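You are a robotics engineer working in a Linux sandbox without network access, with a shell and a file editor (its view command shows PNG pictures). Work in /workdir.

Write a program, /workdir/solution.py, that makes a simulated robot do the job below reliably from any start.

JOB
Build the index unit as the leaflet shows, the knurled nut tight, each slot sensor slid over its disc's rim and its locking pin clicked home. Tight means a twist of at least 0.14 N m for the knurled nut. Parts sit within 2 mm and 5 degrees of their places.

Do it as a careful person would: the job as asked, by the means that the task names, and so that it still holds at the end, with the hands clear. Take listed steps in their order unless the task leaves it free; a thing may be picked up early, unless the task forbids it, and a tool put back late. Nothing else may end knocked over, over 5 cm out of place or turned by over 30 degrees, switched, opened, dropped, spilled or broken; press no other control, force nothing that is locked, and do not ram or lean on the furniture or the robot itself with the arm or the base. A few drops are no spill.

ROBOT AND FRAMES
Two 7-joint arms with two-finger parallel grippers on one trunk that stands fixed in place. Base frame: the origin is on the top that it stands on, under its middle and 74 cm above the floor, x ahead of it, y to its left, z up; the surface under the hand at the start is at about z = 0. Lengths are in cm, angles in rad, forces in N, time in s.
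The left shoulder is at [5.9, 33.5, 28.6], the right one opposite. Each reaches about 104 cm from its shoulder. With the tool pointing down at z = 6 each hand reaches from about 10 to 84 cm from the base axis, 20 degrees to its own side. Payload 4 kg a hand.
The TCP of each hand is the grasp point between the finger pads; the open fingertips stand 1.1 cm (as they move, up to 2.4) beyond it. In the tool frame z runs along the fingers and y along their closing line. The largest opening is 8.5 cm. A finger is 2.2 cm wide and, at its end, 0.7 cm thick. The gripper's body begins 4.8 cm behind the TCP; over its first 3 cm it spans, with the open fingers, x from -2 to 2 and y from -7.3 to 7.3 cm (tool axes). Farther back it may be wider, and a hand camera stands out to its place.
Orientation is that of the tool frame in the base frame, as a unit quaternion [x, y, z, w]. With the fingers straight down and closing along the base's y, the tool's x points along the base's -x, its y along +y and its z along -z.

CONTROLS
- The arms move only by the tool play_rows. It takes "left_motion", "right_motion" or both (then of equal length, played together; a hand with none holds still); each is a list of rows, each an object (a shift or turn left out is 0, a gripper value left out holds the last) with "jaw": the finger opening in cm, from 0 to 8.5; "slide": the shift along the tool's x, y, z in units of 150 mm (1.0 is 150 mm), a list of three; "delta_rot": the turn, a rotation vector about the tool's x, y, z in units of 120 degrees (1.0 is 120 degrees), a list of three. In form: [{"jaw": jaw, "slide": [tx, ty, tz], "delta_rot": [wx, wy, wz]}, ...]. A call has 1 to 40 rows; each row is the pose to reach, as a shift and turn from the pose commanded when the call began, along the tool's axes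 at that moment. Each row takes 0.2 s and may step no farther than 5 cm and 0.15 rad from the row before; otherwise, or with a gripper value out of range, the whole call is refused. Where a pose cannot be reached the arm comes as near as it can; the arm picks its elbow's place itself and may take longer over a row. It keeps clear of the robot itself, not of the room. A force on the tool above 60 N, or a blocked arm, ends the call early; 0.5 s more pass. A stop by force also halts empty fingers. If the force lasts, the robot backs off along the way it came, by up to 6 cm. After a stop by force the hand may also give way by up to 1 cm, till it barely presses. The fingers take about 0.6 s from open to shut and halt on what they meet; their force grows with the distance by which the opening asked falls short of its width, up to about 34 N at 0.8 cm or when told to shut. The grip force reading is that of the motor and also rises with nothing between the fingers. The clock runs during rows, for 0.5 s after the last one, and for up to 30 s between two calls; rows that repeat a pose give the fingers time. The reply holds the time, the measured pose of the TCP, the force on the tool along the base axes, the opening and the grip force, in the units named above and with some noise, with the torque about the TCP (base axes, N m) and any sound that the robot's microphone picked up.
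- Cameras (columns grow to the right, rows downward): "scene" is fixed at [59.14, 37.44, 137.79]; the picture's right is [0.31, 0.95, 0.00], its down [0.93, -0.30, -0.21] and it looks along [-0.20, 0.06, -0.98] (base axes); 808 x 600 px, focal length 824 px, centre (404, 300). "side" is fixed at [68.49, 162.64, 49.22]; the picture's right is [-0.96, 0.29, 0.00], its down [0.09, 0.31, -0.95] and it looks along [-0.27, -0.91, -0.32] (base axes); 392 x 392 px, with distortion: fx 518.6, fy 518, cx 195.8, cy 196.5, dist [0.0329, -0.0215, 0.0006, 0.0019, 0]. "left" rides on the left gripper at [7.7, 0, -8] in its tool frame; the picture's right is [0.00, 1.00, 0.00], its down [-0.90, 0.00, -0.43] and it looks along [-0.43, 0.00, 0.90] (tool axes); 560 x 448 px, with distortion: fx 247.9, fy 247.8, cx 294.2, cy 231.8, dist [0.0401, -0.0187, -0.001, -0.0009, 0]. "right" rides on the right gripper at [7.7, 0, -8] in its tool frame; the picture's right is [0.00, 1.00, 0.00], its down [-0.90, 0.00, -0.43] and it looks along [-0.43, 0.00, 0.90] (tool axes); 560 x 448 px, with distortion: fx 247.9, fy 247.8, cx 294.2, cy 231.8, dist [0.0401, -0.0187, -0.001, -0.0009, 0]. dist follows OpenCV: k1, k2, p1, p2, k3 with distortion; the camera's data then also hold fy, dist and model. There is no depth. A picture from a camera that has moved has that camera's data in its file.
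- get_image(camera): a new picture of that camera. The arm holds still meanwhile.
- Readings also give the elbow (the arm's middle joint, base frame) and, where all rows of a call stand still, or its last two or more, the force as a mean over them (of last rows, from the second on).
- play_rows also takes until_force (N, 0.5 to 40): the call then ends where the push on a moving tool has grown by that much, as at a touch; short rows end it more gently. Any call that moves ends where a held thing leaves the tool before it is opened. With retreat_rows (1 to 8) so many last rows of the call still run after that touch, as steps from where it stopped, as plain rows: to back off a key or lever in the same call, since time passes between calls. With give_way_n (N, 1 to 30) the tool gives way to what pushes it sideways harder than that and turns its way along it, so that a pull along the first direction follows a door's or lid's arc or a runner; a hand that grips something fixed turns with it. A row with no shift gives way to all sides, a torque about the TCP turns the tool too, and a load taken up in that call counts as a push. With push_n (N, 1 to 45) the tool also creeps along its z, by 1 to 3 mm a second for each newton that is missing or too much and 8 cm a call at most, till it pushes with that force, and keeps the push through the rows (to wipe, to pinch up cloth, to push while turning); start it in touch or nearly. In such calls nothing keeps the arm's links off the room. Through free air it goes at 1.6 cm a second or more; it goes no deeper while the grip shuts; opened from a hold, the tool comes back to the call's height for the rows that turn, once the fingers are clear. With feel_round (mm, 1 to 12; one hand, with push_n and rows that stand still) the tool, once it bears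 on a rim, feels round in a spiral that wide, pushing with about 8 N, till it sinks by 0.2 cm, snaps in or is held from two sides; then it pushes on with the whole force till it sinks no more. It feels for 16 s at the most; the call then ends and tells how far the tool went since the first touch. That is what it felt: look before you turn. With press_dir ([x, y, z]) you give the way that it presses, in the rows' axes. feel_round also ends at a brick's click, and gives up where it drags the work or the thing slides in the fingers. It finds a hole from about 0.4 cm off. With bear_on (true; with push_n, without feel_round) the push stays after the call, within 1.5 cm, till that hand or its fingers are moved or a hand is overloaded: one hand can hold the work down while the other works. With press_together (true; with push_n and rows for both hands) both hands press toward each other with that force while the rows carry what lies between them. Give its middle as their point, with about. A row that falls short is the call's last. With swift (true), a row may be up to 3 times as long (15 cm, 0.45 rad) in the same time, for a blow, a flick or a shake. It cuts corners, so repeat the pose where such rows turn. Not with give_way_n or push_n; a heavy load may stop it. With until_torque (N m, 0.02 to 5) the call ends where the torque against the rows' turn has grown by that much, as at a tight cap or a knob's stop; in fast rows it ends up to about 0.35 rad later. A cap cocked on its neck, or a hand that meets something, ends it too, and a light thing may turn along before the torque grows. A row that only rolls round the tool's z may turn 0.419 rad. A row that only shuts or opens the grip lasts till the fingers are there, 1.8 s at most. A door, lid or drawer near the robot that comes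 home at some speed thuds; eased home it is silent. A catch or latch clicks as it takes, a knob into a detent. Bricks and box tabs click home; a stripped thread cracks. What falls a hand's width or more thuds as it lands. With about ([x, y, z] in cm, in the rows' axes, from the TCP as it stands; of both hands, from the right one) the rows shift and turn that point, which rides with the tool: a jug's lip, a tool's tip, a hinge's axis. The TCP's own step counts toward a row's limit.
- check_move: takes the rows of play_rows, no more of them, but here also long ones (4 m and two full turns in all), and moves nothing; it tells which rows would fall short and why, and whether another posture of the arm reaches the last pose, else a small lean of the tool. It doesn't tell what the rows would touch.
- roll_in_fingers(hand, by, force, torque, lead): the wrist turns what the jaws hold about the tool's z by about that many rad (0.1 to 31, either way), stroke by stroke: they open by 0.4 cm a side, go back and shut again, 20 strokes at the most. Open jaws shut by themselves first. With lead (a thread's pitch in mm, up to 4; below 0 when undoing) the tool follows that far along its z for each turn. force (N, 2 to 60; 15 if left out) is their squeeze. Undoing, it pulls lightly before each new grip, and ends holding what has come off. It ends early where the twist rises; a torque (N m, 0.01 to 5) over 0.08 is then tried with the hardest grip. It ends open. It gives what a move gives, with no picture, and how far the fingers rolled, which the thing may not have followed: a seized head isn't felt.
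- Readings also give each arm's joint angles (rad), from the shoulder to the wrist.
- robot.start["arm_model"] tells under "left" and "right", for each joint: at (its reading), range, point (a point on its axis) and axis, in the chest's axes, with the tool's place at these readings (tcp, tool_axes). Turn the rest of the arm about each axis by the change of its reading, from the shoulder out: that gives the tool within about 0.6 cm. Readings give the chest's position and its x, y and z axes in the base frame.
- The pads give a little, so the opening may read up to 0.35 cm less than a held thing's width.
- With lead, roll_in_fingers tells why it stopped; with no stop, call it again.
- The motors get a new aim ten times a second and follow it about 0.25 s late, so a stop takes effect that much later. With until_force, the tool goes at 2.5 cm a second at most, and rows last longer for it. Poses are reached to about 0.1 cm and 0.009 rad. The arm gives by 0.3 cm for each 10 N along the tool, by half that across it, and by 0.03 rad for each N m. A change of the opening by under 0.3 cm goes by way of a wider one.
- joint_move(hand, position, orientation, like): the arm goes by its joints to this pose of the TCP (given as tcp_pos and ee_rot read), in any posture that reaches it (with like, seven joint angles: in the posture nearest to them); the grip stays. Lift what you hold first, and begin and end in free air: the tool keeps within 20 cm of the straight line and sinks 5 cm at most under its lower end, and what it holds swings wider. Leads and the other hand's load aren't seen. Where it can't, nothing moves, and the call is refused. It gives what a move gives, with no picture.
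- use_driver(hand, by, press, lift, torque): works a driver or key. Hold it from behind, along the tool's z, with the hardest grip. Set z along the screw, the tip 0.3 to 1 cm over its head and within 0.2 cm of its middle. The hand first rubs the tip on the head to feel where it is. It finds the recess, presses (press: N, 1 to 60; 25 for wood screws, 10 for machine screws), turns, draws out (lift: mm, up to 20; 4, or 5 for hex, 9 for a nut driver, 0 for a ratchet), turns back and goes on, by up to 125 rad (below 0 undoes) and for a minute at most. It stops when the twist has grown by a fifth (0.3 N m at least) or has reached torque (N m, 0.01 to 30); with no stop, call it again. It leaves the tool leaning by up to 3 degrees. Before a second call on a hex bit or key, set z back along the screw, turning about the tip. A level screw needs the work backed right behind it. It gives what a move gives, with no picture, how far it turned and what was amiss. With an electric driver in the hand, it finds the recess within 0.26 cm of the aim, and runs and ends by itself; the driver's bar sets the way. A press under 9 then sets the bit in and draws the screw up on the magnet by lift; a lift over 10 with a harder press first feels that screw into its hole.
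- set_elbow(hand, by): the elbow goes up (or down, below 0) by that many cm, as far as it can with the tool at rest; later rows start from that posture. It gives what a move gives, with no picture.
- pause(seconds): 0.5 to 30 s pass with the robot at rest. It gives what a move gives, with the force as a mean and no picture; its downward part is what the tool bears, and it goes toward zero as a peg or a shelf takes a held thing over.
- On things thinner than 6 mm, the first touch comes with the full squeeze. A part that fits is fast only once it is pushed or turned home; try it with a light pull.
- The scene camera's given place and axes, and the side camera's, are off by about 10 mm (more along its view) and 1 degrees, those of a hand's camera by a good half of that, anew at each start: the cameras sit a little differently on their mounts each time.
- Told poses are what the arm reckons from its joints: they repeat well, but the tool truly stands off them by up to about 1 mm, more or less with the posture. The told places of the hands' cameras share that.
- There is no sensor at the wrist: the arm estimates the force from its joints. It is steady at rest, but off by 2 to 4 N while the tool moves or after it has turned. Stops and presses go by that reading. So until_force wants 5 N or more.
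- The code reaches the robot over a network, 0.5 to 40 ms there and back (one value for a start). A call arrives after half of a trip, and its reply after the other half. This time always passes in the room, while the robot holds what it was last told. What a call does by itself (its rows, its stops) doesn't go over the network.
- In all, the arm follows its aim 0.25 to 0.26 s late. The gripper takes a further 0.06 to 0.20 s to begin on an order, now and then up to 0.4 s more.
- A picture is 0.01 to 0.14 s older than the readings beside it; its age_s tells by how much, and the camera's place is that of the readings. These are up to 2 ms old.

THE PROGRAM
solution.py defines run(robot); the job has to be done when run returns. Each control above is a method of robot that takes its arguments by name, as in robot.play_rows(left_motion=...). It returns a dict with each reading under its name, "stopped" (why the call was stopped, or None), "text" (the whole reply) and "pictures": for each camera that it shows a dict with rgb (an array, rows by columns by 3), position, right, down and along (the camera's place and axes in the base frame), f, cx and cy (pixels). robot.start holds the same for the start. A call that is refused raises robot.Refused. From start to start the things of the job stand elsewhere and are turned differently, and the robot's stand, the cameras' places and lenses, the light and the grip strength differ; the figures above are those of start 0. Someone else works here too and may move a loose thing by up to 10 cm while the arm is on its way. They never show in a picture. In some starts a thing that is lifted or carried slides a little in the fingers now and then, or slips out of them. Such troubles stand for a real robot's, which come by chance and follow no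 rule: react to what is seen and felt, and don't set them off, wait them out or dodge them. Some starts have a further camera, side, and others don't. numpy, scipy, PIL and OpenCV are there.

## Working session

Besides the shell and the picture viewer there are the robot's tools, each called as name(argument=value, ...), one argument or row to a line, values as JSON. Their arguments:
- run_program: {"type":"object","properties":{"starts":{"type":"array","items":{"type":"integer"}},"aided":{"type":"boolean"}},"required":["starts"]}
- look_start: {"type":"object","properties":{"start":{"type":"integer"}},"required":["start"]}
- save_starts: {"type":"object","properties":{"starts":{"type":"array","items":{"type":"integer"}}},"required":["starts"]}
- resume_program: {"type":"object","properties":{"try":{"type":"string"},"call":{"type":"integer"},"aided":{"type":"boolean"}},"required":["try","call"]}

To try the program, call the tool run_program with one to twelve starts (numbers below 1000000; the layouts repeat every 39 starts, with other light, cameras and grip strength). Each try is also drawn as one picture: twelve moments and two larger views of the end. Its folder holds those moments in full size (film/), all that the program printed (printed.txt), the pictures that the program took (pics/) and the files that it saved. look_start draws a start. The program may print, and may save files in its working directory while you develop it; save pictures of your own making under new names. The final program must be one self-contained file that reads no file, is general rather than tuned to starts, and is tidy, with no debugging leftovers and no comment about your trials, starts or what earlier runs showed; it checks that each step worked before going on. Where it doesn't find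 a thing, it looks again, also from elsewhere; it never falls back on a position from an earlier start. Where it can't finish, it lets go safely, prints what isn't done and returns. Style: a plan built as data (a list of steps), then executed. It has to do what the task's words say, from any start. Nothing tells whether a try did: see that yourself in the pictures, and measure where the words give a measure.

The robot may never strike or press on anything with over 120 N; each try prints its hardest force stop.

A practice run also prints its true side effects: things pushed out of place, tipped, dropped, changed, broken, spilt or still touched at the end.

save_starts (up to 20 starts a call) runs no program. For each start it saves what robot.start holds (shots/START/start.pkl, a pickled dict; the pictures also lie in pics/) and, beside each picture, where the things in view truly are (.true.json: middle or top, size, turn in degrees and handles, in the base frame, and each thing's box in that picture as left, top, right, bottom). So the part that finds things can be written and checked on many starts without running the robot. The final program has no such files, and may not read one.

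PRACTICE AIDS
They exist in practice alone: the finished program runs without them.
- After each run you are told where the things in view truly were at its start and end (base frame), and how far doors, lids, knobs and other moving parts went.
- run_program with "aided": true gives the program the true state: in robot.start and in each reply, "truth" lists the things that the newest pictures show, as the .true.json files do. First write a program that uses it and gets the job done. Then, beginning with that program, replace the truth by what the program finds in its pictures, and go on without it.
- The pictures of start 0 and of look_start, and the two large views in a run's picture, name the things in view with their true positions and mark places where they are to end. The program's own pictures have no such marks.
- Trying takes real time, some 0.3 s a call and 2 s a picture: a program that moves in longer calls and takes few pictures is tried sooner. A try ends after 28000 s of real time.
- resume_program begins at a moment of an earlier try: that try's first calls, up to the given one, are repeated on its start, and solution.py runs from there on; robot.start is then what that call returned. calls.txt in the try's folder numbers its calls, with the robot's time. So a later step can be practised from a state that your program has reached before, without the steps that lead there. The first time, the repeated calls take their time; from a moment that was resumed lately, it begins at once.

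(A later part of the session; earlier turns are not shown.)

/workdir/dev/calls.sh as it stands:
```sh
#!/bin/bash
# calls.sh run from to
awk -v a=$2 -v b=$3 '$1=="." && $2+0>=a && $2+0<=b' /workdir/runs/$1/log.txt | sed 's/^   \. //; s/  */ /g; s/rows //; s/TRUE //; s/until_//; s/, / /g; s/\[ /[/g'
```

run_program(
  starts=[0,7,13,17,29,30,31,35,37,4],
  aided=true,
)

```text
start 0: the program ran to its end; ended at 1077 s after 487 calls; force stops 0; side effects: none; picture: runs/037_start0/film.png
truly, at the start (base frame, cm): ball bearing middle [58.9, 52.6, 0.8], turned 120.0 degrees; index shaft middle [37.6, 58.5, 4.1], turned -75.0 degrees; timing pulley middle [40.8, 66.9, 0.9], turned 108.0 degrees; slotted disc middle [56.8, 64.7, 0.6], turned 15.0 degrees; spacer ring middle [47.1, 57.2, 0.5], turned 105.0 degrees; home disc middle [47.2, 73.6, 0.6], turned -168.0 degrees; short slot sensor middle [26.8, 16.8, 2.8], turned 19.0 degrees; tall slot sensor middle [32.1, 49.2, 3.9], turned 43.0 degrees; knurled nut middle [59.7, 45.7, 0.7], turned 0.0 degrees; locking pin middle [29.3, 35.4, 1.8], turned -120.0 degrees; locking pin middle [21.0, 35.8, 1.8], turned -61.0 degrees; index unit leaflet middle [57.9, 22.0, 13.3], turned -136.0 degrees; shaft board middle [35.7, 25.8, 1.1], turned -135.0 degrees
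truly, at the end (base frame, cm): ball bearing middle [46.7, 43.9, 2.5], turned 109.0 degrees; index shaft middle [46.7, 43.9, 5.9], turned -135.0 degrees; timing pulley middle [46.7, 43.9, 5.0], turned -135.0 degrees; slotted disc middle [46.7, 43.9, 6.5], turned -135.0 degrees; spacer ring middle [46.7, 43.9, 7.5], turned 74.0 degrees; home disc middle [46.7, 43.9, 8.6], turned -135.0 degrees; short slot sensor middle [43.3, 40.5, 4.0], turned -135.0 degrees; tall slot sensor middle [50.0, 47.2, 5.1], turned 45.0 degrees; knurled nut middle [46.7, 43.9, 9.9], turned 136.0 degrees; locking pin middle [42.4, 39.5, 2.2], turned 165.0 degrees; locking pin middle [51.0, 48.2, 2.2], turned -31.0 degrees; index unit leaflet middle [57.9, 22.0, 13.3], turned -136.0 degrees; shaft board middle [35.7, 25.8, 1.1], turned -135.0 degrees
The index unit is built.

start 7: the program ran to its end; ended at 1082 s after 523 calls; force stops 0; side effects: none; picture: runs/037_start7/film.png
truly, at the start (base frame, cm): ball bearing middle [21.0, 32.1, 0.8], turned -47.0 degrees; index shaft middle [41.0, 34.5, 4.1], turned 121.0 degrees; timing pulley middle [39.7, 27.5, 0.9], turned -132.0 degrees; slotted disc middle [38.8, 42.9, 0.6], turned 130.0 degrees; spacer ring middle [34.7, 55.6, 0.5], turned -175.0 degrees; home disc middle [30.2, 49.1, 0.6], turned -123.0 degrees; short slot sensor middle [-0.3, 24.9, 2.8], turned -61.0 degrees; tall slot sensor middle [10.2, 22.5, 3.9], turned -159.0 degrees; knurled nut middle [46.6, 31.1, 0.7], turned 143.0 degrees; locking pin middle [5.7, 11.3, 1.8], turned -71.0 degrees; locking pin middle [19.1, 41.5, 1.8], turned -130.0 degrees; index unit leaflet middle [37.0, 3.1, 13.3], turned -139.0 degrees; shaft board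 middle [18.0, 8.1, 1.1], turned -135.0 degrees
truly, at the end (base frame, cm): ball bearing middle [29.0, 26.2, 2.5], turned -76.0 degrees; index shaft middle [29.0, 26.2, 5.9], turned -138.0 degrees; timing pulley middle [29.0, 26.2, 5.0], turned -138.0 degrees; slotted disc middle [29.0, 26.1, 6.5], turned -138.0 degrees; spacer ring middle [29.0, 26.2, 7.5], turned -108.0 degrees; home disc middle [29.0, 26.2, 8.6], turned -137.0 degrees; short slot sensor middle [25.7, 22.8, 4.0], turned -135.0 degrees; tall slot sensor middle [32.3, 29.5, 5.1], turned 45.0 degrees; knurled nut middle [29.0, 26.2, 9.9], turned 29.0 degrees; locking pin middle [33.3, 30.5, 2.2], turned 50.0 degrees; locking pin middle [24.7, 21.9, 2.2], turned 80.0 degrees; index unit leaflet middle [37.0, 3.1, 13.3], turned -139.0 degrees; shaft board middle [18.0, 8.1, 1.1], turned -135.0 degrees
The index unit is built.

start 13: the program ran to its end; ended at 492 s after 236 calls; force stops 0; side effects: none; picture: runs/037_start13/film.png
truly, at the start (base frame, cm): ball bearing middle [22.6, 48.3, 0.8], turned -145.0 degrees; index shaft middle [27.9, 42.1, 4.1], turned -5.0 degrees; timing pulley middle [49.6, 47.8, 0.9], turned -56.0 degrees; slotted disc middle [55.0, 37.3, 0.6], turned -143.0 degrees; spacer ring middle [43.1, 27.9, 0.5], turned 9.0 degrees; home disc middle [36.9, 49.0, 0.6], turned -67.0 degrees; short slot sensor middle [12.1, 25.2, 2.8], turned -73.0 degrees; tall slot sensor middle [40.5, 22.1, 3.9], turned 65.0 degrees; knurled nut middle [46.6, 33.5, 0.7], turned -113.0 degrees; locking pin middle [21.6, 38.4, 1.8], turned -37.0 degrees; locking pin middle [15.6, 15.7, 1.8], turned -179.0 degrees; index unit leaflet middle [52.6, 13.8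, 13.3], turned -137.0 degrees; shaft board middle [25.1, 15.2, 1.1], turned -135.0 degrees
truly, at the end (base frame, cm): ball bearing middle [36.0, 33.2, 2.5], turned 139.0 degrees; index shaft middle [36.0, 33.2, 5.9], turned -1.0 degrees; timing pulley middle [36.0, 33.2, 5.0], turned -1.0 degrees; slotted disc middle [36.0, 33.2, 6.5], turned -1.0 degrees; spacer ring middle [41.6, 17.5, 1.0], turned 50.0 degrees; home disc middle [36.9, 49.0, 0.6], turned -67.0 degrees; short slot sensor middle [12.1, 25.2, 2.8], turned -73.0 degrees; tall slot sensor middle [40.5, 22.1, 3.9], turned 65.0 degrees; knurled nut middle [46.6, 33.5, 0.7], turned -113.0 degrees; locking pin middle [21.6, 38.4, 1.8], turned -37.0 degrees; locking pin middle [15.6, 15.7, 1.8], turned -179.0 degrees
Stopped, since the spacer was not found. Not done: put the spacer on the shaft; put the home disc on the shaft; set the nut on the thread; run the nut down; tighten the nut; turn the notch toward the stripe; slide the short sensor in; slide the tall sensor in; pin the short sensor; pin the tall sensor

start 17: the program ran to its end; ended at 286 s after 118 calls; force stops 0; side effects: none; picture: runs/037_start17/film.png
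truly, at the start (base frame, cm): ball bearing middle [27.2, 47.3, 0.8], turned -104.0 degrees; index shaft middle [2.7, 24.9, 4.1], turned -15.0 degrees; timing pulley middle [20.0, 32.8, 0.9], turned -4.0 degrees; slotted disc middle [32.4, 57.5, 0.6], turned 105.0 degrees; spacer ring middle [24.3, 37.5, 0.5], turned 105.0 degrees; home disc middle [46.0, 36.9, 0.6], turned -119.0 degrees; short slot sensor middle [3.4, 10.1, 2.8], turned 87.0 degrees; tall slot sensor middle [7.1, 18.6, 3.9], turned 139.0 degrees; knurled nut middle [37.4, 51.8, 0.7], turned 25.0 degrees; locking pin middle [26.3, 34.1, 1.8], turned -126.0 degrees; locking pin middle [24.8, 13.2, 1.8], turned -126.0 degrees; index unit leaflet middle [43.3, 6.0, 13.3], turned -141.0 degrees; shaft board middle [18.0, 8.1, 1.1], turned -135.0 degrees
truly, at the end (base frame, cm): ball bearing middle [29.0, 26.2, 2.5], turned -149.0 degrees; index shaft middle [2.7, 24.9, 4.1], turned -15.0 degrees; timing pulley middle [20.0, 32.8, 0.9], turned -4.0 degrees; slotted disc middle [32.4, 57.5, 0.6], turned 105.0 degrees; spacer ring middle [24.3, 37.5, 0.5], turned 105.0 degrees; home disc middle [46.0, 36.9, 0.6], turned -119.0 degrees; short slot sensor middle [3.4, 10.1, 2.8], turned 87.0 degrees; tall slot sensor middle [7.1, 18.6, 3.9], turned 139.0 degrees; knurled nut middle [37.4, 51.8, 0.7], turned 25.0 degrees; locking pin middle [26.3, 34.1, 1.8], turned -126.0 degrees; locking pin middle [24.8, 13.2, 1.8], turned -126.0 degrees; shaft board middle [18.0, 8.1, 1.1], turned -135.0 degrees; index unit leaflet middle [43.3, 6.0, 13.3], turned -141.0 degrees
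Stopped, since the shaft cannot be gripped where it is. Not done: put the shaft into the bearing; find the shaft's flat; put the pulley on the shaft; put the slotted disc on the shaft; put the spacer on the shaft; put the home disc on the shaft; set the nut on the thread; run the nut down; tighten the nut; turn the notch toward the stripe; slide the short sensor in; slide the tall sensor in; pin the short sensor; pin the tall sensor

start 29: the program ran to its end; ended at 1075 s after 529 calls; force stops 0; side effects: none; picture: runs/037_start29/film.png
truly, at the start (base frame, cm): ball bearing middle [29.5, 56.5, 0.8], turned 120.0 degrees; index shaft middle [27.6, 48.9, 4.1], turned -118.0 degrees; timing pulley middle [18.3, 31.5, 0.9], turned 12.0 degrees; slotted disc middle [41.5, 29.2, 0.6], turned -162.0 degrees; spacer ring middle [46.8, 44.9, 0.5], turned 119.0 degrees; home disc middle [28.1, 39.4, 0.6], turned 45.0 degrees; short slot sensor middle [2.7, 23.3, 2.8], turned 124.0 degrees; tall slot sensor middle [14.9, 20.0, 3.9], turned 134.0 degrees; knurled nut middle [33.7, 42.4, 0.7], turned 16.0 degrees; locking pin middle [8.8, 19.6, 1.8], turned 172.0 degrees; locking pin middle [32.6, 1.4, 1.8], turned 91.0 degrees; index unit leaflet middle [56.6, 18.6, 13.3], turned -136.0 degrees; shaft board middle [25.1, 15.2, 1.1], turned -135.0 degrees
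truly, at the end (base frame, cm): ball bearing middle [36.1, 33.2, 2.5], turned 36.0 degrees; index shaft middle [36.1, 33.2, 5.9], turned -129.0 degrees; timing pulley middle [36.1, 33.3, 5.0], turned -129.0 degrees; slotted disc middle [36.1, 33.2, 6.5], turned -129.0 degrees; spacer ring middle [36.1, 33.2, 7.5], turned 94.0 degrees; home disc middle [36.0, 33.2, 8.6], turned -128.0 degrees; short slot sensor middle [32.5, 29.7, 4.0], turned -135.0 degrees; tall slot sensor middle [39.8, 36.9, 5.5], turned 45.0 degrees; knurled nut middle [36.1, 33.2, 9.9], turned -175.0 degrees; locking pin middle [8.8, 19.6, 1.8], turned 172.0 degrees; locking pin middle [32.6, 1.4, 1.8], turned 91.0 degrees; index unit leaflet middle [56.6, 18.6, 13.3], turned -136.0 degrees; shaft board middle [25.1, 15.2, 1.1], turned -135.0 degrees
Stopped, since the tall sensor did not slide home. Not done: slide the tall sensor in; pin the short sensor; pin the tall sensor

start 30: the program ran to its end; ended at 1097 s after 508 calls; force stops 0; side effects: none; picture: runs/037_start30/film.png
truly, at the start (base frame, cm): ball bearing middle [47.7, 55.3, 0.8], turned 33.0 degrees; index shaft middle [45.6, 30.3, 4.1], turned -170.0 degrees; timing pulley middle [39.5, 53.1, 0.9], turned -23.0 degrees; slotted disc middle [57.8, 54.7, 0.6], turned 65.0 degrees; spacer ring middle [42.5, 72.9, 0.5], turned 81.0 degrees; home disc middle [64.4, 49.5, 0.6], turned -48.0 degrees; short slot sensor middle [19.9, 12.7, 3.0], turned -173.0 degrees; tall slot sensor middle [33.7, 4.2, 3.9], turned -62.0 degrees; knurled nut middle [50.9, 40.8, 0.7], turned 10.0 degrees; locking pin middle [31.5, 53.9, 1.8], turned 101.0 degrees; locking pin middle [45.8, 37.1, 1.8], turned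 -76.0 degrees; index unit leaflet middle [55.0, 19.5, 13.3], turned -135.0 degrees; shaft board middle [32.2, 22.3, 1.1], turned -135.0 degrees
truly, at the end (base frame, cm): ball bearing middle [43.1, 40.3, 2.5], turned -38.0 degrees; index shaft middle [43.1, 40.3, 5.9], turned -135.0 degrees; timing pulley middle [43.1, 40.3, 5.0], turned -135.0 degrees; slotted disc middle [43.1, 40.3, 6.5], turned -136.0 degrees; spacer ring middle [43.1, 40.3, 7.5], turned 59.0 degrees; home disc middle [43.1, 40.3, 8.6], turned -127.0 degrees; short slot sensor middle [39.8, 37.0, 4.0], turned -135.0 degrees; tall slot sensor middle [46.5, 43.7, 5.1], turned 45.0 degrees; knurled nut middle [43.1, 40.3, 9.9], turned 32.0 degrees; locking pin middle [38.8, 36.0, 2.2], turned 115.0 degrees; locking pin middle [47.4, 44.6, 2.2], turned 14.0 degrees; index unit leaflet middle [55.0, 19.5, 13.3], turned -135.0 degrees; shaft board middle [32.2, 22.3, 1.1], turned -135.0 degrees
The index unit is built.

start 31: the program did not end by itself; ended at 72 s after 44 calls; force stops 0; side effects: none; picture: runs/037_start31/film.png
truly, at the start (base frame, cm): ball bearing middle [50.2, 58.6, 0.8], turned -143.0 degrees; index shaft middle [18.4, 40.4, 4.1], turned -41.0 degrees; timing pulley middle [65.1, 51.2, 0.9], turned 147.0 degrees; slotted disc middle [48.1, 67.8, 0.6], turned 4.0 degrees; spacer ring middle [55.1, 63.5, 0.5], turned -142.0 degrees; home disc middle [58.7, 71.0, 0.6], turned 22.0 degrees; short slot sensor middle [35.5, 43.8, 2.8], turned 111.0 degrees; tall slot sensor middle [39.7, 63.1, 3.9], turned -147.0 degrees; knurled nut middle [37.0, 57.2, 0.7], turned -55.0 degrees; locking pin middle [33.6, 18.9, 1.8], turned -35.0 degrees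; locking pin middle [60.9, 46.6, 0.7], turned 43.0 degrees; index unit leaflet middle [61.2, 26.9, 13.3], turned -136.0 degrees; shaft board middle [39.2, 29.4, 1.1], turned -135.0 degrees
truly, at the end (base frame, cm): ball bearing middle [50.2, 58.6, 0.8], turned -143.0 degrees; index shaft middle [18.4, 40.4, 4.1], turned -41.0 degrees; timing pulley middle [65.1, 51.2, 0.9], turned 147.0 degrees; slotted disc middle [48.1, 67.8, 0.6], turned 4.0 degrees; spacer ring middle [55.1, 63.5, 0.5], turned -142.0 degrees; home disc middle [58.7, 71.0, 0.6], turned 22.0 degrees; short slot sensor middle [35.5, 43.8, 2.8], turned 111.0 degrees; tall slot sensor middle [39.7, 63.1, 3.9], turned -147.0 degrees; knurled nut middle [37.0, 57.2, 0.7], turned -55.0 degrees; locking pin middle [33.6, 18.9, 1.8], turned -35.0 degrees; locking pin middle [60.9, 46.6, 0.7], turned 43.0 degrees; index unit leaflet middle [61.2, 26.9, 13.3], turned -136.0 degrees; shaft board middle [39.2, 29.4, 1.1], turned -135.0 degrees

start 35: the program ran to its end; ended at 1310 s after 621 calls; force stops 0; side effects: none; picture: runs/037_start35/film.png
truly, at the start (base frame, cm): ball bearing middle [32.4, 55.1, 0.8], turned 2.0 degrees; index shaft middle [29.2, 40.9, 4.1], turned 128.0 degrees; timing pulley middle [20.4, 36.1, 0.9], turned 116.0 degrees; slotted disc middle [22.5, 21.8, 0.6], turned -46.0 degrees; spacer ring middle [19.1, 29.0, 0.5], turned 83.0 degrees; home disc middle [37.0, 62.5, 0.6], turned 157.0 degrees; short slot sensor middle [43.0, 47.0, 2.8], turned -40.0 degrees; tall slot sensor middle [12.5, 14.2, 3.9], turned 54.0 degrees; knurled nut middle [51.8, 38.5, 0.7], turned 93.0 degrees; locking pin middle [16.5, 25.4, 1.8], turned 86.0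 degrees; locking pin middle [30.5, 4.6, 0.7], turned -137.0 degrees; index unit leaflet middle [55.3, 15.4, 13.3], turned -142.0 degrees; shaft board middle [25.8, 12.7, 1.1], turned -119.0 degrees
truly, at the end (base frame, cm): ball bearing middle [36.0, 33.2, 2.5], turned -43.0 degrees; index shaft middle [36.0, 33.2, 5.9], turned -137.0 degrees; timing pulley middle [36.0, 33.2, 5.0], turned -137.0 degrees; slotted disc middle [36.0, 33.2, 6.5], turned -137.0 degrees; spacer ring middle [36.0, 33.2, 7.5], turned 179.0 degrees; home disc middle [36.0, 33.2, 8.6], turned -136.0 degrees; short slot sensor middle [32.7, 29.9, 4.0], turned -135.0 degrees; tall slot sensor middle [39.4, 36.6, 5.1], turned 45.0 degrees; knurled nut middle [36.0, 33.2, 9.9], turned -47.0 degrees; locking pin middle [18.3, 23.2, 0.7], turned 43.0 degrees; locking pin middle [30.5, 4.6, 0.7], turned -137.0 degrees; shaft board middle [25.8, 12.7, 1.1], turned -119.0 degrees; index unit leaflet middle [55.3, 15.4, 13.3], turned -142.0 degrees
Stopped, since the first pin is no longer there. Not done: pin the short sensor; pin the tall sensor

start 37: the program ran to its end; ended at 1289 s after 560 calls; force stops 0; side effects: ix sensor1 on the floor; picture: runs/037_start37/film.png
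truly, at the start (base frame, cm): ball bearing middle [34.6, 43.5, 0.8], turned 92.0 degrees; index shaft middle [23.0, 25.8, 4.1], turned -93.0 degrees; timing pulley middle [29.1, 37.1, 0.9], turned -81.0 degrees; slotted disc middle [26.7, 49.3, 0.6], turned -15.0 degrees; spacer ring middle [44.4, 31.4, 0.5], turned -16.0 degrees; home disc middle [47.9, 45.9, 0.6], turned 27.0 degrees; short slot sensor middle [28.9, 1.8, 2.8], turned -161.0 degrees; tall slot sensor middle [17.4, 39.8, 3.9], turned 142.0 degrees; knurled nut middle [37.8, 48.2, 0.7], turned 35.0 degrees; locking pin middle [23.2, 3.1, 1.8], turned 2.0 degrees; locking pin middle [2.2, 22.0, 1.8], turned -61.0 degrees; index unit leaflet middle [54.3, 18.3, 13.3], turned -142.0 degrees; shaft board middle [25.1, 15.2, 1.1], turned -135.0 degrees
truly, at the end (base frame, cm): ball bearing middle [36.1, 33.2, 2.5], turned 63.0 degrees; index shaft middle [36.1, 33.2, 5.9], turned -135.0 degrees; timing pulley middle [36.1, 33.2, 5.0], turned -133.0 degrees; slotted disc middle [36.1, 33.2, 6.5], turned -134.0 degrees; spacer ring middle [36.1, 33.3, 7.5], turned -44.0 degrees; home disc middle [36.1, 33.2, 8.6], turned -134.0 degrees; short slot sensor middle [32.7, 29.9, 4.0], turned -135.0 degrees; tall slot sensor middle [39.5, 66.1, -73.0], turned -65.0 degrees; knurled nut middle [36.1, 33.2, 9.9], turned 82.0 degrees; locking pin middle [23.2, 3.1, 1.8], turned 2.0 degrees; locking pin middle [2.2, 22.0, 1.8], turned -61.0 degrees
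Stopped, since the tall sensor was not found. Not done: slide the tall sensor in; pin the short sensor; pin the tall sensor

start 4: the program ran to its end; ended at 1063 s after 513 calls; force stops 0; side effects: none; picture: runs/037_start4/film.png
truly, at the start (base frame, cm): ball bearing middle [31.4, 56.9, 0.8], turned 57.0 degrees; index shaft middle [26.2, 53.8, 4.1], turned -122.0 degrees; timing pulley middle [50.1, 36.4, 0.9], turned 57.0 degrees; slotted disc middle [38.6, 48.8, 0.6], turned 56.0 degrees; spacer ring middle [50.0, 66.3, 0.5], turned -15.0 degrees; home disc middle [42.7, 61.3, 0.6], turned 51.0 degrees; short slot sensor middle [21.5, 40.5, 2.8], turned -4.0 degrees; tall slot sensor middle [34.7, 40.9, 3.9], turned -5.0 degrees; knurled nut middle [57.7, 47.8, 0.7], turned 11.0 degrees; locking pin middle [31.5, 30.4, 1.8], turned 97.0 degrees; locking pin middle [28.1, 28.3, 1.8], turned 160.0 degrees; shaft board middle [32.2, 22.3, 1.1], turned -135.0 degrees; index unit leaflet middle [58.9, 24.2, 13.3], turned -138.0 degrees
truly, at the end (base frame, cm): ball bearing middle [43.1, 40.3, 2.5], turned 27.0 degrees; index shaft middle [43.1, 40.3, 5.9], turned -136.0 degrees; timing pulley middle [43.1, 40.4, 5.0], turned -137.0 degrees; slotted disc middle [43.1, 40.3, 6.5], turned -136.0 degrees; spacer ring middle [43.2, 40.3, 7.5], turned -31.0 degrees; home disc middle [43.2, 40.3, 8.6], turned -136.0 degrees; short slot sensor middle [39.8, 37.0, 4.0], turned -136.0 degrees; tall slot sensor middle [46.4, 43.7, 5.1], turned 45.0 degrees; knurled nut middle [43.1, 40.3, 9.9], turned 161.0 degrees; locking pin middle [47.4, 44.6, 2.2], turned 177.0 degrees; locking pin middle [38.8, 36.0, 2.2], turned 10.0 degrees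; index unit leaflet middle [58.9, 24.2, 13.3], turned -138.0 degrees; shaft board middle [32.2, 22.3, 1.1], turned -135.0 degrees
The index unit is built.
```

```bash
cd /workdir; for s in 13; do echo "== $s"; grep -v '^   \.' runs/037_start$s/log.txt | sed -n '/STEP fit spacer/,$p' | cut -c1-220 | head -40; done; echo == 31; grep -v '^   \.' runs/037_start31/log.txt | cut -c1-200; tail -3 runs/037_start31/log.txt; cat runs/037_start31/printed.txt; tail -3 runs/037_start31/calls.txt | cut -c1-300; ls runs/037_start31
```

```text
== 13
STEP fit spacer call 151 real 730
  sightings SPACER 0.84 [43.09 27.94 -0.01] y-0.2 l0.0 (0s)
  search spacer [43.09 27.94 -0.01] y-0.2 l0.0 TRUE [43.1, 27.9, 0.5] y9.0 t0 z0.0 (11s)
  plan_move [43.09 27.94  2.59] y-255 t0 -> [36.06 33.23  9.6 ] y-180 t0  (3s)
  TROUBLE the arm was stopped on its way: stopped (left hand): the held thing left the tool; the commanded pose is now the measured one
STEP fit spacer call 165 real 761
  sightings SPACER  (0s)
  sightings SPACER  (0s)
  sightings SPACER 0.04 [61.92 82.81 -0.  ] y0.0 l0.0 | 0.04 [65.64 84.62  0.  ] y-0.0 l0.0 (1s)
  sightings SPACER  (0s)
  sightings SPACER  (0s)
  sightings SPACER  (0s)
  sightings SPACER  (0s)
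  TROUBLE the spacer was not found
STEP fit spacer call 201 real 857
  sightings SPACER  (0s)
  sightings SPACER  (0s)
  sightings SPACER 0.01 [68.59 76.75 -0.  ] y-0.0 l0.0 | 0.01 [73.65 84.29  0.  ] y-0.0 l0.0 (0s)
  sightings SPACER  (0s)
  sightings SPACER  (0s)
  TROUBLE the spacer was not found
END 236 real 922
== 31
STEP make_room call 0 real 0
STEP look_around call 3 real 4
  sightings PLATE 0.68 [50.05 47.41  0.18] y-135.0 l0.0 | 0.03 [43.95 83.91 -0.  ] y34.8 l0.0 (1s)
  calibrate 9 [ 0.16  0.11  0.14  0.17 -0.04 -0.03] [1.17 1.09 1.01] [50.15 47.43  0.  ] y-135.0 l0.0 (1s)
  calibrate 19 [ 0.02 -0.03  0.27 -0.01  0.13  0.01] [1.15 1.07 0.99] [50.16 47.4   0.  ] y-134.9 l0.0 (13s)
  sightings BOARD 0.67 [42.33 32.44 -0.02] y-135.1 l0.0 | 0.20 [64.75 51.19 -0.01] y-53.3 l0.0 (20s)
  sightings PULLEY 0.82 [65.09 51.17  0.02] y0.3 l0.0 | 0.14 [37.04 57.19  0.01] y0.9 l0.0 (3s)
  sightings BEARING 0.72 [50.21 58.57  0.  ] y0.1 l0.0 | 0.31 [54.77 63.48 -0.01] y-0.1 l0.0 (2s)
  sightings BOARD 0.67 [42.33 32.44 -0.02] y-135.1 l0.0 | 0.20 [64.75 51.19 -0.01] y-53.3 l0.0 (20s)
  sightings PULLEY 0.82 [65.09 51.17  0.02] y0.3 l0.0 | 0.14 [37.04 57.19  0.01] y0.9 l0.0 (3s)
  sightings BEARING 0.72 [50.21 58.57  0.  ] y0.1 l0.0 | 0.31 [54.77 63.48 -0.01] y-0.1 l0.0 (2s)
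42 69.2 s get_image
43 71.9 s joint_move
44 71.9 s get_image
calls.txt
film
film.png
log.txt
pics
printed.txt
solution.py
```

```bash
cd /workdir && free -m; cat /sys/fs/cgroup/memory.max /sys/fs/cgroup/memory.events 2>/dev/null; dmesg 2>/dev/null | tail -5 | cut -c1-250; dev/calls.sh 037_start13 155 166 | cut -c1-200
```

```text
               total        used        free      shared  buff/cache   available
Mem:            3984         362        3354          13         493        3622
Swap:              0           0           0
156 354.2 {'jaw': 3.4} [43.93 34.51 7.04] y82 t0 err [-0.03 0.01 -0.02] F [-1.5 1.0 -0.2] 0.03 w 3.38 [43.1 27.9 0.5] y9.0 t0 z0.0 
157 356.8 swing [43.09 27.94 5.93] y-255 t0 err [0.01 -0.05 0.01] F [-0.5 1.0 -0.6] -0.04 w 3.38 [43.1 27.9 0.5] y9.0 t0 z0.0 
159 359.5 {'force': 10} [43.1 27.95 2.56] y-255 t0 err [-0.07 -0.07 -0.02] F [0.8 0.0 0.2] -0.05 w 3.38 [43.1 27.9 0.5] y9.0 t0 z0.0 
160 360.6 {'jaw': 0.0} [43.1 27.95 2.56] y-255 t0 err [-0.07 -0.07 -0.01] F [1.0 -0.2 0.3] -0.01 w 2.01 [43.0 27.9 0.5] y9.0 t0 z0.0 
161 362.4 [43.1 27.95 11. ] y-255 t0 err [-0.04 0.01 0.03] F [0.6 -1.9 -0.4] -0.12 w 0.0 [42.3 18.1 1.0] y-127.0 t90 z-0.4 
162 363.3 swing [36.1 33.22 14.09] y-180 t-0 err [6.97 -5.28 -3.05] F [-0.2 -1.6 -0.3] -0.04 w 0.0 stopped (left hand): the held thing left [41.6 17.5 1.0] y50.0 t90 z-0.3 
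163 364.2 [43.07 27.94 11.04] y-255 t-0 err [-0. 0.01 -0. ] F [-0.4 -1.6 -0.3] -0.06 w 0.0 [41.6 17.5 1.0] y50.0 t90 z-0.3 
164 365.5 {'jaw': 3.0} [43.07 27.94 11.04] y-255 t-0 err [-0. 0.01 -0. ] F [-0.5 -1.6 -0.2] -0.14 w 3.0 [41.6 17.5 1.0] y50.0 t90 z-0.3 
165 367.1 [43.07 27.94 14.39] y-255 t-0 err [-0.06 -0.03 -0.03] F [-0.3 -0.7 -1.0] 0.07 w 3.0 [41.6 17.5 1.0] y50.0 t90 z-0.3 
166 371.7 swing [36.43 28.83 15.48] y-188 t0 err [0.03 -0.04 0.05] F [-0.4 -1.9 0.6] -0.18 w 3.0 [41.6 17.5 1.0] y50.0 t90 z-0.3 
```

```bash
cd /workdir && for s in 37; do echo "== $s"; grep -v '^   \.' runs/037_start$s/log.txt | sed -n '/STEP fit tall/,$p' | cut -c1-220 | head -14; done; for s in 29; do echo "== $s"; grep -v '^   \.' runs/037_start$s/log.txt | sed -n '/STEP fit short/,$p' | grep -v sightings| cut -c1-220 | head -40; done; for s in 35; do echo "== $s"; grep -v '^   \.' runs/037_start$s/log.txt | sed -n '/STEP fit first/,$p' | cut -c1-220 | head -40; done; grep -H TROUBLE runs/037_*/log.txt | cut -c1-160
```

```text
== 37
STEP fit tall sensor call 449 real 1705
  sightings TALL_SENSOR 0.64 [18.18 39.17 -0.  ] y141.3 l0.0 | 0.26 [16.87 40.18  0.  ] y142.8 l0.0 (0s)
  search tall sensor [18.18 39.17 -0.  ] y141.3 l0.0 TRUE [17.4, 39.8, 3.9] y142.0 t0 z0.0 (8s)
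  plan_move [14.92 41.78  2.63] y-219 t-55 -> [41.64 38.73  3.83] y45 t-55  (0s)
  held_pose [ 0.12 -0.   -0.11] -1.0 was [40.46 37.56  2.98] y44.9 l0.2 TRUE [41.1, 38.2, 6.8] y46.0 t0 z2.9 (0s)
  lower gap 0.35 (3s)
  held_pose [-0.05  0.    0.03] -0.1 was [18.23 39.19  1.47] y141.4 l0.2 TRUE [17.5, 39.8, 5.2] y142.0 t1 z1.2 (0s)
  lower gap 0.18 (3s)
  TROUBLE the tall sensor did not drop into its channel
STEP fit tall sensor call 484 real 1810
  sightings TALL_SENSOR 0.66 [18.19 39.06 -0.  ] y141.0 l0.0 | 0.25 [17.56 39.33 -0.  ] y-20.2 l0.0 (0s)
  search tall sensor [18.19 39.06 -0.  ] y141.0 l0.0 TRUE [17.5, 39.7, 3.9] y142.0 t0 z0.0 (10s)
  plan_move [14.95 41.68  2.63] y-219 t-55 -> [41.64 38.73  3.83] y45 t-55  (1s)
  held_pose [ 0.17  0.   -0.16] -1.5 was [40.44 37.53  2.99] y44.9 l0.2 TRUE [41.1, 38.2, 7.0] y46.0 t0 z3.1 (0s)
== 29
STEP fit short sensor call 412 real 1481
  search short sensor [ 3.28 22.5  -0.  ] y123.7 l0.0 TRUE [2.7, 23.3, 2.8] y124.0 t0 z0.0 (14s)
  plan_move [ 3.74 21.8   6.82] y-236 t32 -> [34.78 44.07  6.82] y-165 t32 RELAY (2s)
  held_pose [-0.01  0.   -0.03] 0.1 was [33.95 43.84  1.45] y-165.4 l0.2 TRUE [33.0, 43.6, 4.3] y-165.0 t1 z1.4 (0s)
  lower gap 0.10 (3s)
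  search short sensor [33.9  43.86  0.01] y-164.5 l0.0 TRUE [32.9, 43.6, 2.8] y-164.0 t0 z0.0 (4s)
  plan_move [33.03 43.62  5.81] y-164 t0 -> [32.8  29.98  7.  ] y-135 t0  (1s)
  held_pose [-0.   -0.   -0.12] -0.0 was [31.66 28.78  3.03] y-135.4 l0.0 TRUE [30.9, 28.1, 5.9] y-135.0 t0 z3.0 (0s)
  lower gap 0.13 (4s)
  check_seat [-0.04 -0.    0.  ] like 0.50 TRUE [32.7, 29.9, 4.0] y-135.0 t0 z1.2 (0s)
STEP fit tall sensor call 450 real 1573
  search tall sensor [15.6  19.3  -0.02] y133.6 l0.0 TRUE [14.9, 20.0, 3.9] y134.0 t0 z0.0 (10s)
  plan_move [15.32 19.6   7.42] y-226 t22 -> [39.01 36.17  8.64] y45 t22  (0s)
  held_pose [0.02 0.   0.01] 0.2 was [40.49 37.59  2.95] y45.0 l0.2 TRUE [41.2, 38.3, 6.8] y45.0 t0 z2.9 (0s)
  lower gap 0.02 (5s)
  TROUBLE the tall sensor is not in its place
STEP fit tall sensor call 469 real 1623
  search tall sensor [38.72 35.94  0.  ] y45.2 l0.0 TRUE [39.4, 36.6, 5.1] y45.0 t0 z1.2 (6s)
  plan_move [39.35 36.57  7.2 ] y-135 t0 -> [39.35 36.52  8.4 ] y-135 t0  (1s)
  held_pose [0.06 0.   0.1 ] 0.6 was [40.44 37.68  3.01] y45.0 l0.1 TRUE [41.2, 38.4, 7.6] y45.0 t0 z3.7 (0s)
  lower gap -0.66 (4s)
  held_pose [0.02 0.   0.  ] 0.2 was [38.67 35.95  1.97] y45.0 l0.2 TRUE [39.4, 36.6, 6.7] y45.0 t0 z2.7 (0s)
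  lower gap 0.54 (7s)
  TROUBLE the tall sensor did not slide home
STEP fit tall sensor call 495 real 1681
  search tall sensor [39.36 36.51  0.  ] y45.6 l0.0 TRUE [39.8, 37.0, 5.5] y46.0 t9 z1.2 (24s)
  plan_move [39.99 37.15  7.21] y-134 t0 -> [39.35 36.52  8.4 ] y-135 t0  (1s)
  held_pose [ 0.02 -0.    0.04] 0.2 was [40.42 37.69  3.  ] y44.7 l0.1 TRUE [40.9, 38.1, 8.4] y45.0 t9 z4.2 (0s)
  lower gap -0.68 (3s)
  held_pose [0.03 0.   0.56] 0.3 was [39.32 36.5   1.55] y45.6 l0.3 TRUE [39.8, 36.9, 7.0] y46.0 t9 z2.7 (0s)
  lower gap -0.50 (3s)
  TROUBLE the tall sensor did not slide home
END 529 real 1738
== 35
STEP fit first pin call 455 real 1772
  sightings PIN 0.81 [16.5  25.33  0.  ] y-0.1 l0.0 | 0.19 [14.73 27.23  0.66] y-44.9 l88.0 (0s)
  search first pin [16.5  25.33  0.  ] y-0.1 l0.0 TRUE [16.5, 25.4, 1.8] y86.0 t0 z0.0 (12s)
  plan_move [17.16 24.67  4.59] y-45 t-45 -> [31.35 28.11  4.99] y-120 t-45  (2s)
  held_pose [ 0.22 -0.   -0.2 ] 0.2 was [31.82 28.91  3.69] y-75.1 l0.0 TRUE [31.8, 29.0, 5.5] y10.0 t0 z3.7 (0s)
  lower gap 0.34 (7s)
  held_pose [ 0.13 -0.   -0.13] 0.1 was [31.79 28.9   0.98] y-75.1 l0.2 TRUE [31.8, 29.0, 2.5] y10.0 t1 z0.6 (0s)
  lower gap 0.19 (5s)
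  held_pose [ 0.03 -0.   -0.03] -0.1 was [31.83 28.93  0.9 ] y-74.7 l0.6 TRUE [31.8, 29.0, 2.5] y11.0 t2 z0.7 (0s)
  lower gap 0.20 (5s)
  held_pose [-0.03  0.    0.03] -0.1 was [31.82 28.92  0.82] y-74.9 l0.4 TRUE [31.8, 28.9, 2.4] y11.0 t1 z0.6 (0s)
  lower gap 0.15 (5s)
  held_pose [ 0.07 -0.   -0.07] -0.0 was [31.76 28.82  0.76] y-75.1 l0.3 TRUE [31.7, 28.9, 2.4] y11.0 t1 z0.6 (0s)
  lower gap 0.28 (5s)
  held_pose [-0.06 -0.    0.05] -0.1 was [31.76 28.86  0.87] y-75.1 l0.7 TRUE [31.7, 28.9, 2.4] y11.0 t1 z0.6 (0s)
  lower gap 0.19 (5s)
  held_pose [ 0.02  0.   -0.03] -0.1 was [31.72 28.81  0.77] y-75.2 l0.5 TRUE [31.7, 28.9, 2.4] y11.0 t2 z0.6 (0s)
  lower gap 0.20 (5s)
  held_pose [-0.01  0.    0.01] -0.0 was [31.7  28.78  0.8 ] y-74.6 l0.4 TRUE [31.7, 28.9, 2.4] y12.0 t2 z0.6 (0s)
  lower gap 0.19 (4s)
  held_pose [ 0.04 -0.   -0.04] -0.1 was [31.71 28.77  0.77] y-74.7 l0.7 TRUE [31.7, 28.9, 2.4] y12.0 t2 z0.6 (0s)
  lower gap 0.24 (4s)
  held_pose [-0.01  0.    0.01] -0.1 was [31.73 28.77  0.91] y-74.8 l0.6 TRUE [31.7, 28.9, 2.5] y12.0 t3 z0.7 (0s)
  lower gap 0.22 (6s)
  held_pose [ 0.  0. -0.] -0.0 was [31.71 28.8   0.88] y-75.0 l0.7 TRUE [31.7, 28.9, 2.5] y12.0 t2 z0.6 (0s)
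  lower gap 0.22 (4s)
  held_pose [ 0.01  0.   -0.02] -0.2 was [31.72 28.82  0.9 ] y-74.6 l0.7 TRUE [31.7, 28.9, 2.5] y13.0 t2 z0.7 (0s)
  lower gap 0.26 (4s)
  held_pose [-0.03  0.    0.02] -0.1 was [31.72 28.79  0.88] y-74.9 l0.1 TRUE [31.7, 28.9, 2.4] y12.0 t2 z0.6 (0s)
  lower gap 0.24 (4s)
  held_pose [-0.    0.    0.01] 0.0 was [16.61 25.35  1.52] y0.1 l0.1 TRUE [16.5, 25.5, 3.2] y87.0 t2 z1.3 (0s)
  lower gap 0.15 (3s)
  TROUBLE the first pin did not go in
STEP fit first pin call 531 real 1924
  sightings PIN 0.81 [16.52 25.41  0.  ] y0.2 l0.0 | 0.20 [13.93 25.16  0.66] y7.4 l88.0 (0s)
  search first pin [16.52 25.41  0.  ] y0.2 l0.0 TRUE [16.4, 25.4, 1.8] y88.0 t0 z0.0 (14s)
  plan_move [17.18 24.76  4.59] y-45 t-45 -> [31.35 28.11  4.99] y-120 t-45  (1s)
  held_pose [ 0.03  0.   -0.02] 0.1 was [31.88 28.95  3.69] y-74.7 l0.3 TRUE [31.8, 29.0, 5.3] y12.0 t0 z3.4 (0s)
  lower gap 0.29 (9s)
  held_pose [ 0.05 -0.   -0.06] -0.2 was [31.8  28.91  0.93] y-74.8 l0.4 TRUE [31.8, 29.0, 2.5] y12.0 t1 z0.7 (0s)
runs/037_start13/log.txt:  TROUBLE the arm was stopped on its way: stopped in row 6 (left hand): the held thing left the tool; the commanded pose is now the mea
runs/037_start13/log.txt:  TROUBLE the arm was stopped on its way: stopped in row 6 (left hand): the held thing left the tool; the commanded pose is now the mea
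runs/037_start13/log.txt:  TROUBLE the arm was stopped on its way: stopped (left hand): the held thing left the tool; the commanded pose is now the measured one
runs/037_start13/log.txt:  TROUBLE the spacer was not found
runs/037_start13/log.txt:  TROUBLE the spacer was not found
runs/037_start17/log.txt:  TROUBLE the shaft is no longer there
runs/037_start17/log.txt:  TROUBLE the shaft is no longer there
runs/037_start17/log.txt:  TROUBLE the shaft cannot be gripped where it is
runs/037_start29/log.txt:  TROUBLE the tall sensor is not in its place
runs/037_start29/log.txt:  TROUBLE the tall sensor did not slide home
runs/037_start29/log.txt:  TROUBLE the tall sensor did not slide home
runs/037_start30/log.txt:  TROUBLE the nut is no longer there
runs/037_start35/log.txt:  TROUBLE the first pin did not go in
runs/037_start35/log.txt:  TROUBLE the first pin did not go in
runs/037_start35/log.txt:  TROUBLE the first pin is no longer there
runs/037_start37/log.txt:  TROUBLE the tall sensor did not drop into its channel
runs/037_start37/log.txt:  TROUBLE a move was refused: it found no way there; nothing moved
runs/037_start37/log.txt:  TROUBLE the tall sensor was not found
runs/037_start4/log.txt:  TROUBLE the arm was stopped on its way: stopped (left hand): the held thing left the tool; the commanded pose is now the measured one
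runs/037_start4/log.txt:  TROUBLE the home disc is no longer there
runs/037_start7/log.txt:  TROUBLE the arm was stopped on its way: stopped (left hand): the held thing left the tool; the commanded pose is now the measured one
runs/037_start7/log.txt:  TROUBLE a move was refused: it found no way there; nothing moved
```

```bash
cd /workdir && for s in 13 4 7; do echo "== $s"; grep -B3 -A1 '^   \..*held thing left' runs/037_start$s/log.txt | sed 's/^   \. //; s/  */ /g; s/rows //; s/TRUE //; s/until_//; s/, / /g; s/\[ /[/g; s/err \[[^]]*\]//' | cut -c1-170; done
```

```text
== 13
159 359.5 {'force': 10} [43.1 27.95 2.56] y-255 t0  F [0.8 0.0 0.2] -0.05 w 3.38 [43.1 27.9 0.5] y9.0 t0 z0.0 
160 360.6 {'jaw': 0.0} [43.1 27.95 2.56] y-255 t0  F [1.0 -0.2 0.3] -0.01 w 2.01 [43.0 27.9 0.5] y9.0 t0 z0.0 
161 362.4 [43.1 27.95 11. ] y-255 t0  F [0.6 -1.9 -0.4] -0.12 w 0.0 [42.3 18.1 1.0] y-127.0 t90 z-0.4 
162 363.3 swing [36.1 33.22 14.09] y-180 t-0  F [-0.2 -1.6 -0.3] -0.04 w 0.0 stopped (left hand): the held thing left [41.6 17.5 1.0] y50.0 t90 z-0.3 
163 364.2 [43.07 27.94 11.04] y-255 t-0  F [-0.4 -1.6 -0.3] -0.06 w 0.0 [41.6 17.5 1.0] y50.0 t90 z-0.3 
== 4
134 308.0 {'force': 10} [49.89 66.16 2.59] y-149 t0  F [0.6 -0.8 0.2] 0.1 w 3.45 [50.0 66.3 0.5] y-15.0 t0 z0.0 
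135 308.9 {'jaw': 0.0} [49.89 66.16 2.59] y-149 t0  F [1.9 -1.3 0.6] 0.14 w 2.0 [49.9 66.3 0.5] y-15.0 t0 z0.0 
136 310.8 [49.89 66.16 14. ] y-149 t0  F [1.0 -0.7 0.9] -0.08 w 2.0 [50.0 66.2 12.0] y-15.0 t0 z11.5 
137 313.3 swing [43.03 40.26 14.11] y-165 t0  F [0.2 -1.0 -0.6] 0.1 w 0.0 stopped (left hand): the held thing left thud [49.9 51.6 0.5] y-30.0 t0 z0.0 
138 314.0 [43.08 40.36 14.11] y-164 t-0  F [0.5 -0.7 -0.9] 0.09 w 0.0 [49.9 51.6 0.5] y-30.0 t0 z0.0 
== 7
113 244.4 {'force': 10} [38.78 42.97 2.72] y-170 t0  F [1.6 -0.1 1.0] 0.13 w 3.85 [38.8 42.9 0.6] y130.0 t0 z0.0 
114 245.5 {'jaw': 0.0} [38.78 42.97 2.72] y-170 t0  F [1.6 0.5 -0.8] 0.13 w 2.41 [38.8 42.9 0.6] y130.0 t0 z0.0 
115 247.3 [38.78 42.97 14. ] y-170 t0  F [1.9 0.0 -0.9] 0.0 w 0.0 [39.2 43.0 0.7] y129.0 t3 z0.0 
116 248.3 swing [28.99 26.17 14.26] y-190 t0  F [2.1 1.9 -0.8] 0.13 w 0.0 stopped (left hand): the held thing left [39.1 43.0 0.6] y129.0 t0 z0.0 
117 249.0 [38.57 41.97 14.05] y-171 t0  F [1.0 0.1 0.8] 0.17 w 0.0 [39.1 43.0 0.6] y129.0 t0 z0.0 
```

```bash
cd /workdir && for s in 13; do echo "== $s"; grep -B2 -A1 '^   \..*stopped in row' runs/037_start$s/log.txt | sed 's/^   \. //; s/  */ /g; s/rows //; s/TRUE //; s/until_//; s/, / /g; s/\[ /[/g; s/err \[[^]]*\]//' | grep -B2 -A1 'the held'| cut -c1-170; done; grep -c 'the held' runs/0*/log.txt | grep -v ':0' | tr '\n' ' '; echo; dev/calls.sh 037_start37 484 503 | sed 's/err \[[^]]*\]//' | cut -c1-170
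```

```text
== 13
68 140.1 {'force': 10} [27.98 42.16 5.41] y-138 t5  F [0.0 -0.8 0.6] -0.03 w 2.58 [27.9 42.1 4.1] y-5.0 t0 z0.0 
69 141.9 {'jaw': 0.0} [27.98 42.16 5.41] y-138 t5  F [0.1 -0.6 0.8] -0.13 w 1.22 [27.9 42.1 4.1] y-5.0 t0 z0.0 
70 144.2 [27.98 42.16 17. ] y-138 t5  F [0.8 0.0 0.5] -0.09 w 0.0 stopped in row 6 (left hand): the held t [28.1 42.4 4.1] y-18.0 t0 z0.0 
71 145.3 [27.83 42.11 16.58] y-137 t5  F [0.8 0.0 0.4] -0.17 w 0.0 [28.1 42.4 4.1] y-18.0 t0 z0.0 
--
79 163.0 {'force': 10} [28.23 42.35 5.5 ] y-184 t5  F [-0.2 -1.2 0.5] -0.05 w 2.58 [28.1 42.4 4.1] y-18.0 t0 z0.0 
80 164.3 {'jaw': 0.0} [28.23 42.35 5.5 ] y-184 t5  F [-0.2 -0.8 0.9] 0.01 w 1.1 [28.0 42.3 4.1] y-17.0 t0 z0.0 
81 166.8 [28.23 42.35 17. ] y-184 t5  F [-0.1 -2.5 -0.7] -0.09 w 0.0 stopped in row 6 (left hand): the held t [28.2 42.2 4.1] y-7.0 t0 z0.0 
82 168.2 [28.26 42.34 17.01] y-184 t5  F [0.1 -2.2 -1.0] -0.09 w 0.0 [28.2 42.2 4.1] y-7.0 t0 z0.0 
runs/021_start0/log.txt:1 runs/022_start0/log.txt:2 runs/023_start0/log.txt:4 runs/031_start20/log.txt:1 runs/031_start25/log.txt:8 runs/034_start25/log.txt:1 runs/035_start25/log.txt:3 runs/036_start25/log.txt:2 runs/037_start0/log.txt:1 runs/037_start13/log.txt:6 runs/037_start29/log.txt:1 runs/037_start30/log.txt:1 runs/037_start35/log.txt:1 runs/037_start4/log.txt:2 runs/037_start7/log.txt:2 
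484 1101.1 [14.99 41.75 12.96] y-219 t-56  F [-0.2 0.5 -1.4] -0.18 w 3.0 [17.5 39.7 3.9] y142.0 t0 z0.0 
485 1104.2 [14.99 41.75 33. ] y-219 t-56  F [-1.0 1.0 -0.9] -0.45 w 3.0 [17.5 39.7 3.9] y142.0 t0 z0.0 
486 1107.4 swing [15.63 41.77 30.98] y-247 t-37  F [0.3 0.5 -0.9] -0.09 w 3.0 [17.5 39.7 3.9] y142.0 t0 z0.0 
487 1111.2 swing [18.48 42.59 33. ] y87 t-20  F [-0.8 0.8 -1.4] -0.44 w 3.0 [17.5 39.7 3.9] y142.0 t0 z0.0 
488 1114.0 [18.48 42.59 12.19] y87 t-20  F [0.4 0.2 0.1] -0.16 w 3.0 [17.5 39.7 3.9] y142.0 t0 z0.0 
490 1116.3 {'jaw': 3.4} [18.48 42.59 12.19] y87 t-20  F [0.4 0.5 -0.2] -0.18 w 3.41 [17.5 39.7 3.9] y142.0 t0 z0.0 
491 1119.3 [18.48 42.59 33. ] y87 t-20  F [0.8 0.7 -1.8] -0.25 w 3.41 [17.5 39.7 3.9] y142.0 t0 z0.0 
492 1121.6 swing [15.34 41.51 31.67] y-247 t-37  F [1.1 1.4 -0.3] -0.34 w 3.41 [17.5 39.7 3.9] y142.0 t0 z0.0 
493 1124.0 swing [14.95 41.68 33. ] y-219 t-55  F [1.4 0.0 -1.3] -0.16 w 3.41 [17.5 39.7 3.9] y142.0 t0 z0.0 
494 1126.9 [14.95 41.68 12.75] y-219 t-55  F [0.1 0.8 -0.4] -0.28 w 3.41 [17.5 39.7 3.9] y142.0 t0 z0.0 
496 1131.9 {'force': 10} [14.96 41.7 3.07] y-219 t-55  F [-0.5 -0.1 1.3] 0.11 w 3.41 [17.5 39.7 3.9] y142.0 t0 z0.0 
497 1132.8 {'force': 10} [14.96 41.7 2.58] y-219 t-55  F [0.3 0.3 0.5] -0.09 w 3.41 [17.5 39.7 3.9] y142.0 t0 z0.0 
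498 1134.0 {'jaw': 0.0} [14.96 41.7 2.58] y-219 t-55  F [0.5 0.8 0.1] -0.1 w 2.0 [17.5 39.7 3.9] y143.0 t0 z0.0 
499 1138.2 [14.96 41.7 32. ] y-219 t-55  F [0.1 0.1 -1.8] -0.1 w 2.0 [17.6 39.7 33.4] y143.0 t0 z29.5 
500 1145.8 swing [15.81 40.06 28.91] y-140 t18  F [-0.3 1.1 -0.2] -0.22 w 2.0 [18.2 40.8 26.4] y171.0 t75 z22.7 
501 1152.8 swing [21.96 38.83 33. ] y-70 t0  F [0.3 0.3 -2.0] -0.18 w 2.0 [21.0 41.6 31.2] y-68.0 t55 z26.8 
502 1160.4 swing [35.19 40.16 28.39] y-192 t16  F [-0.3 2.2 0.0] 0.04 w 2.0 [37.3 38.8 25.8] y120.0 t74 z22.1 
503 1167.3 swing [43.4 40.48 14. ] y45 t-55  F [0.1 0.4 -0.9] -0.13 w 2.0 [41.2 38.2 15.3] y46.0 t0 z11.4 
```

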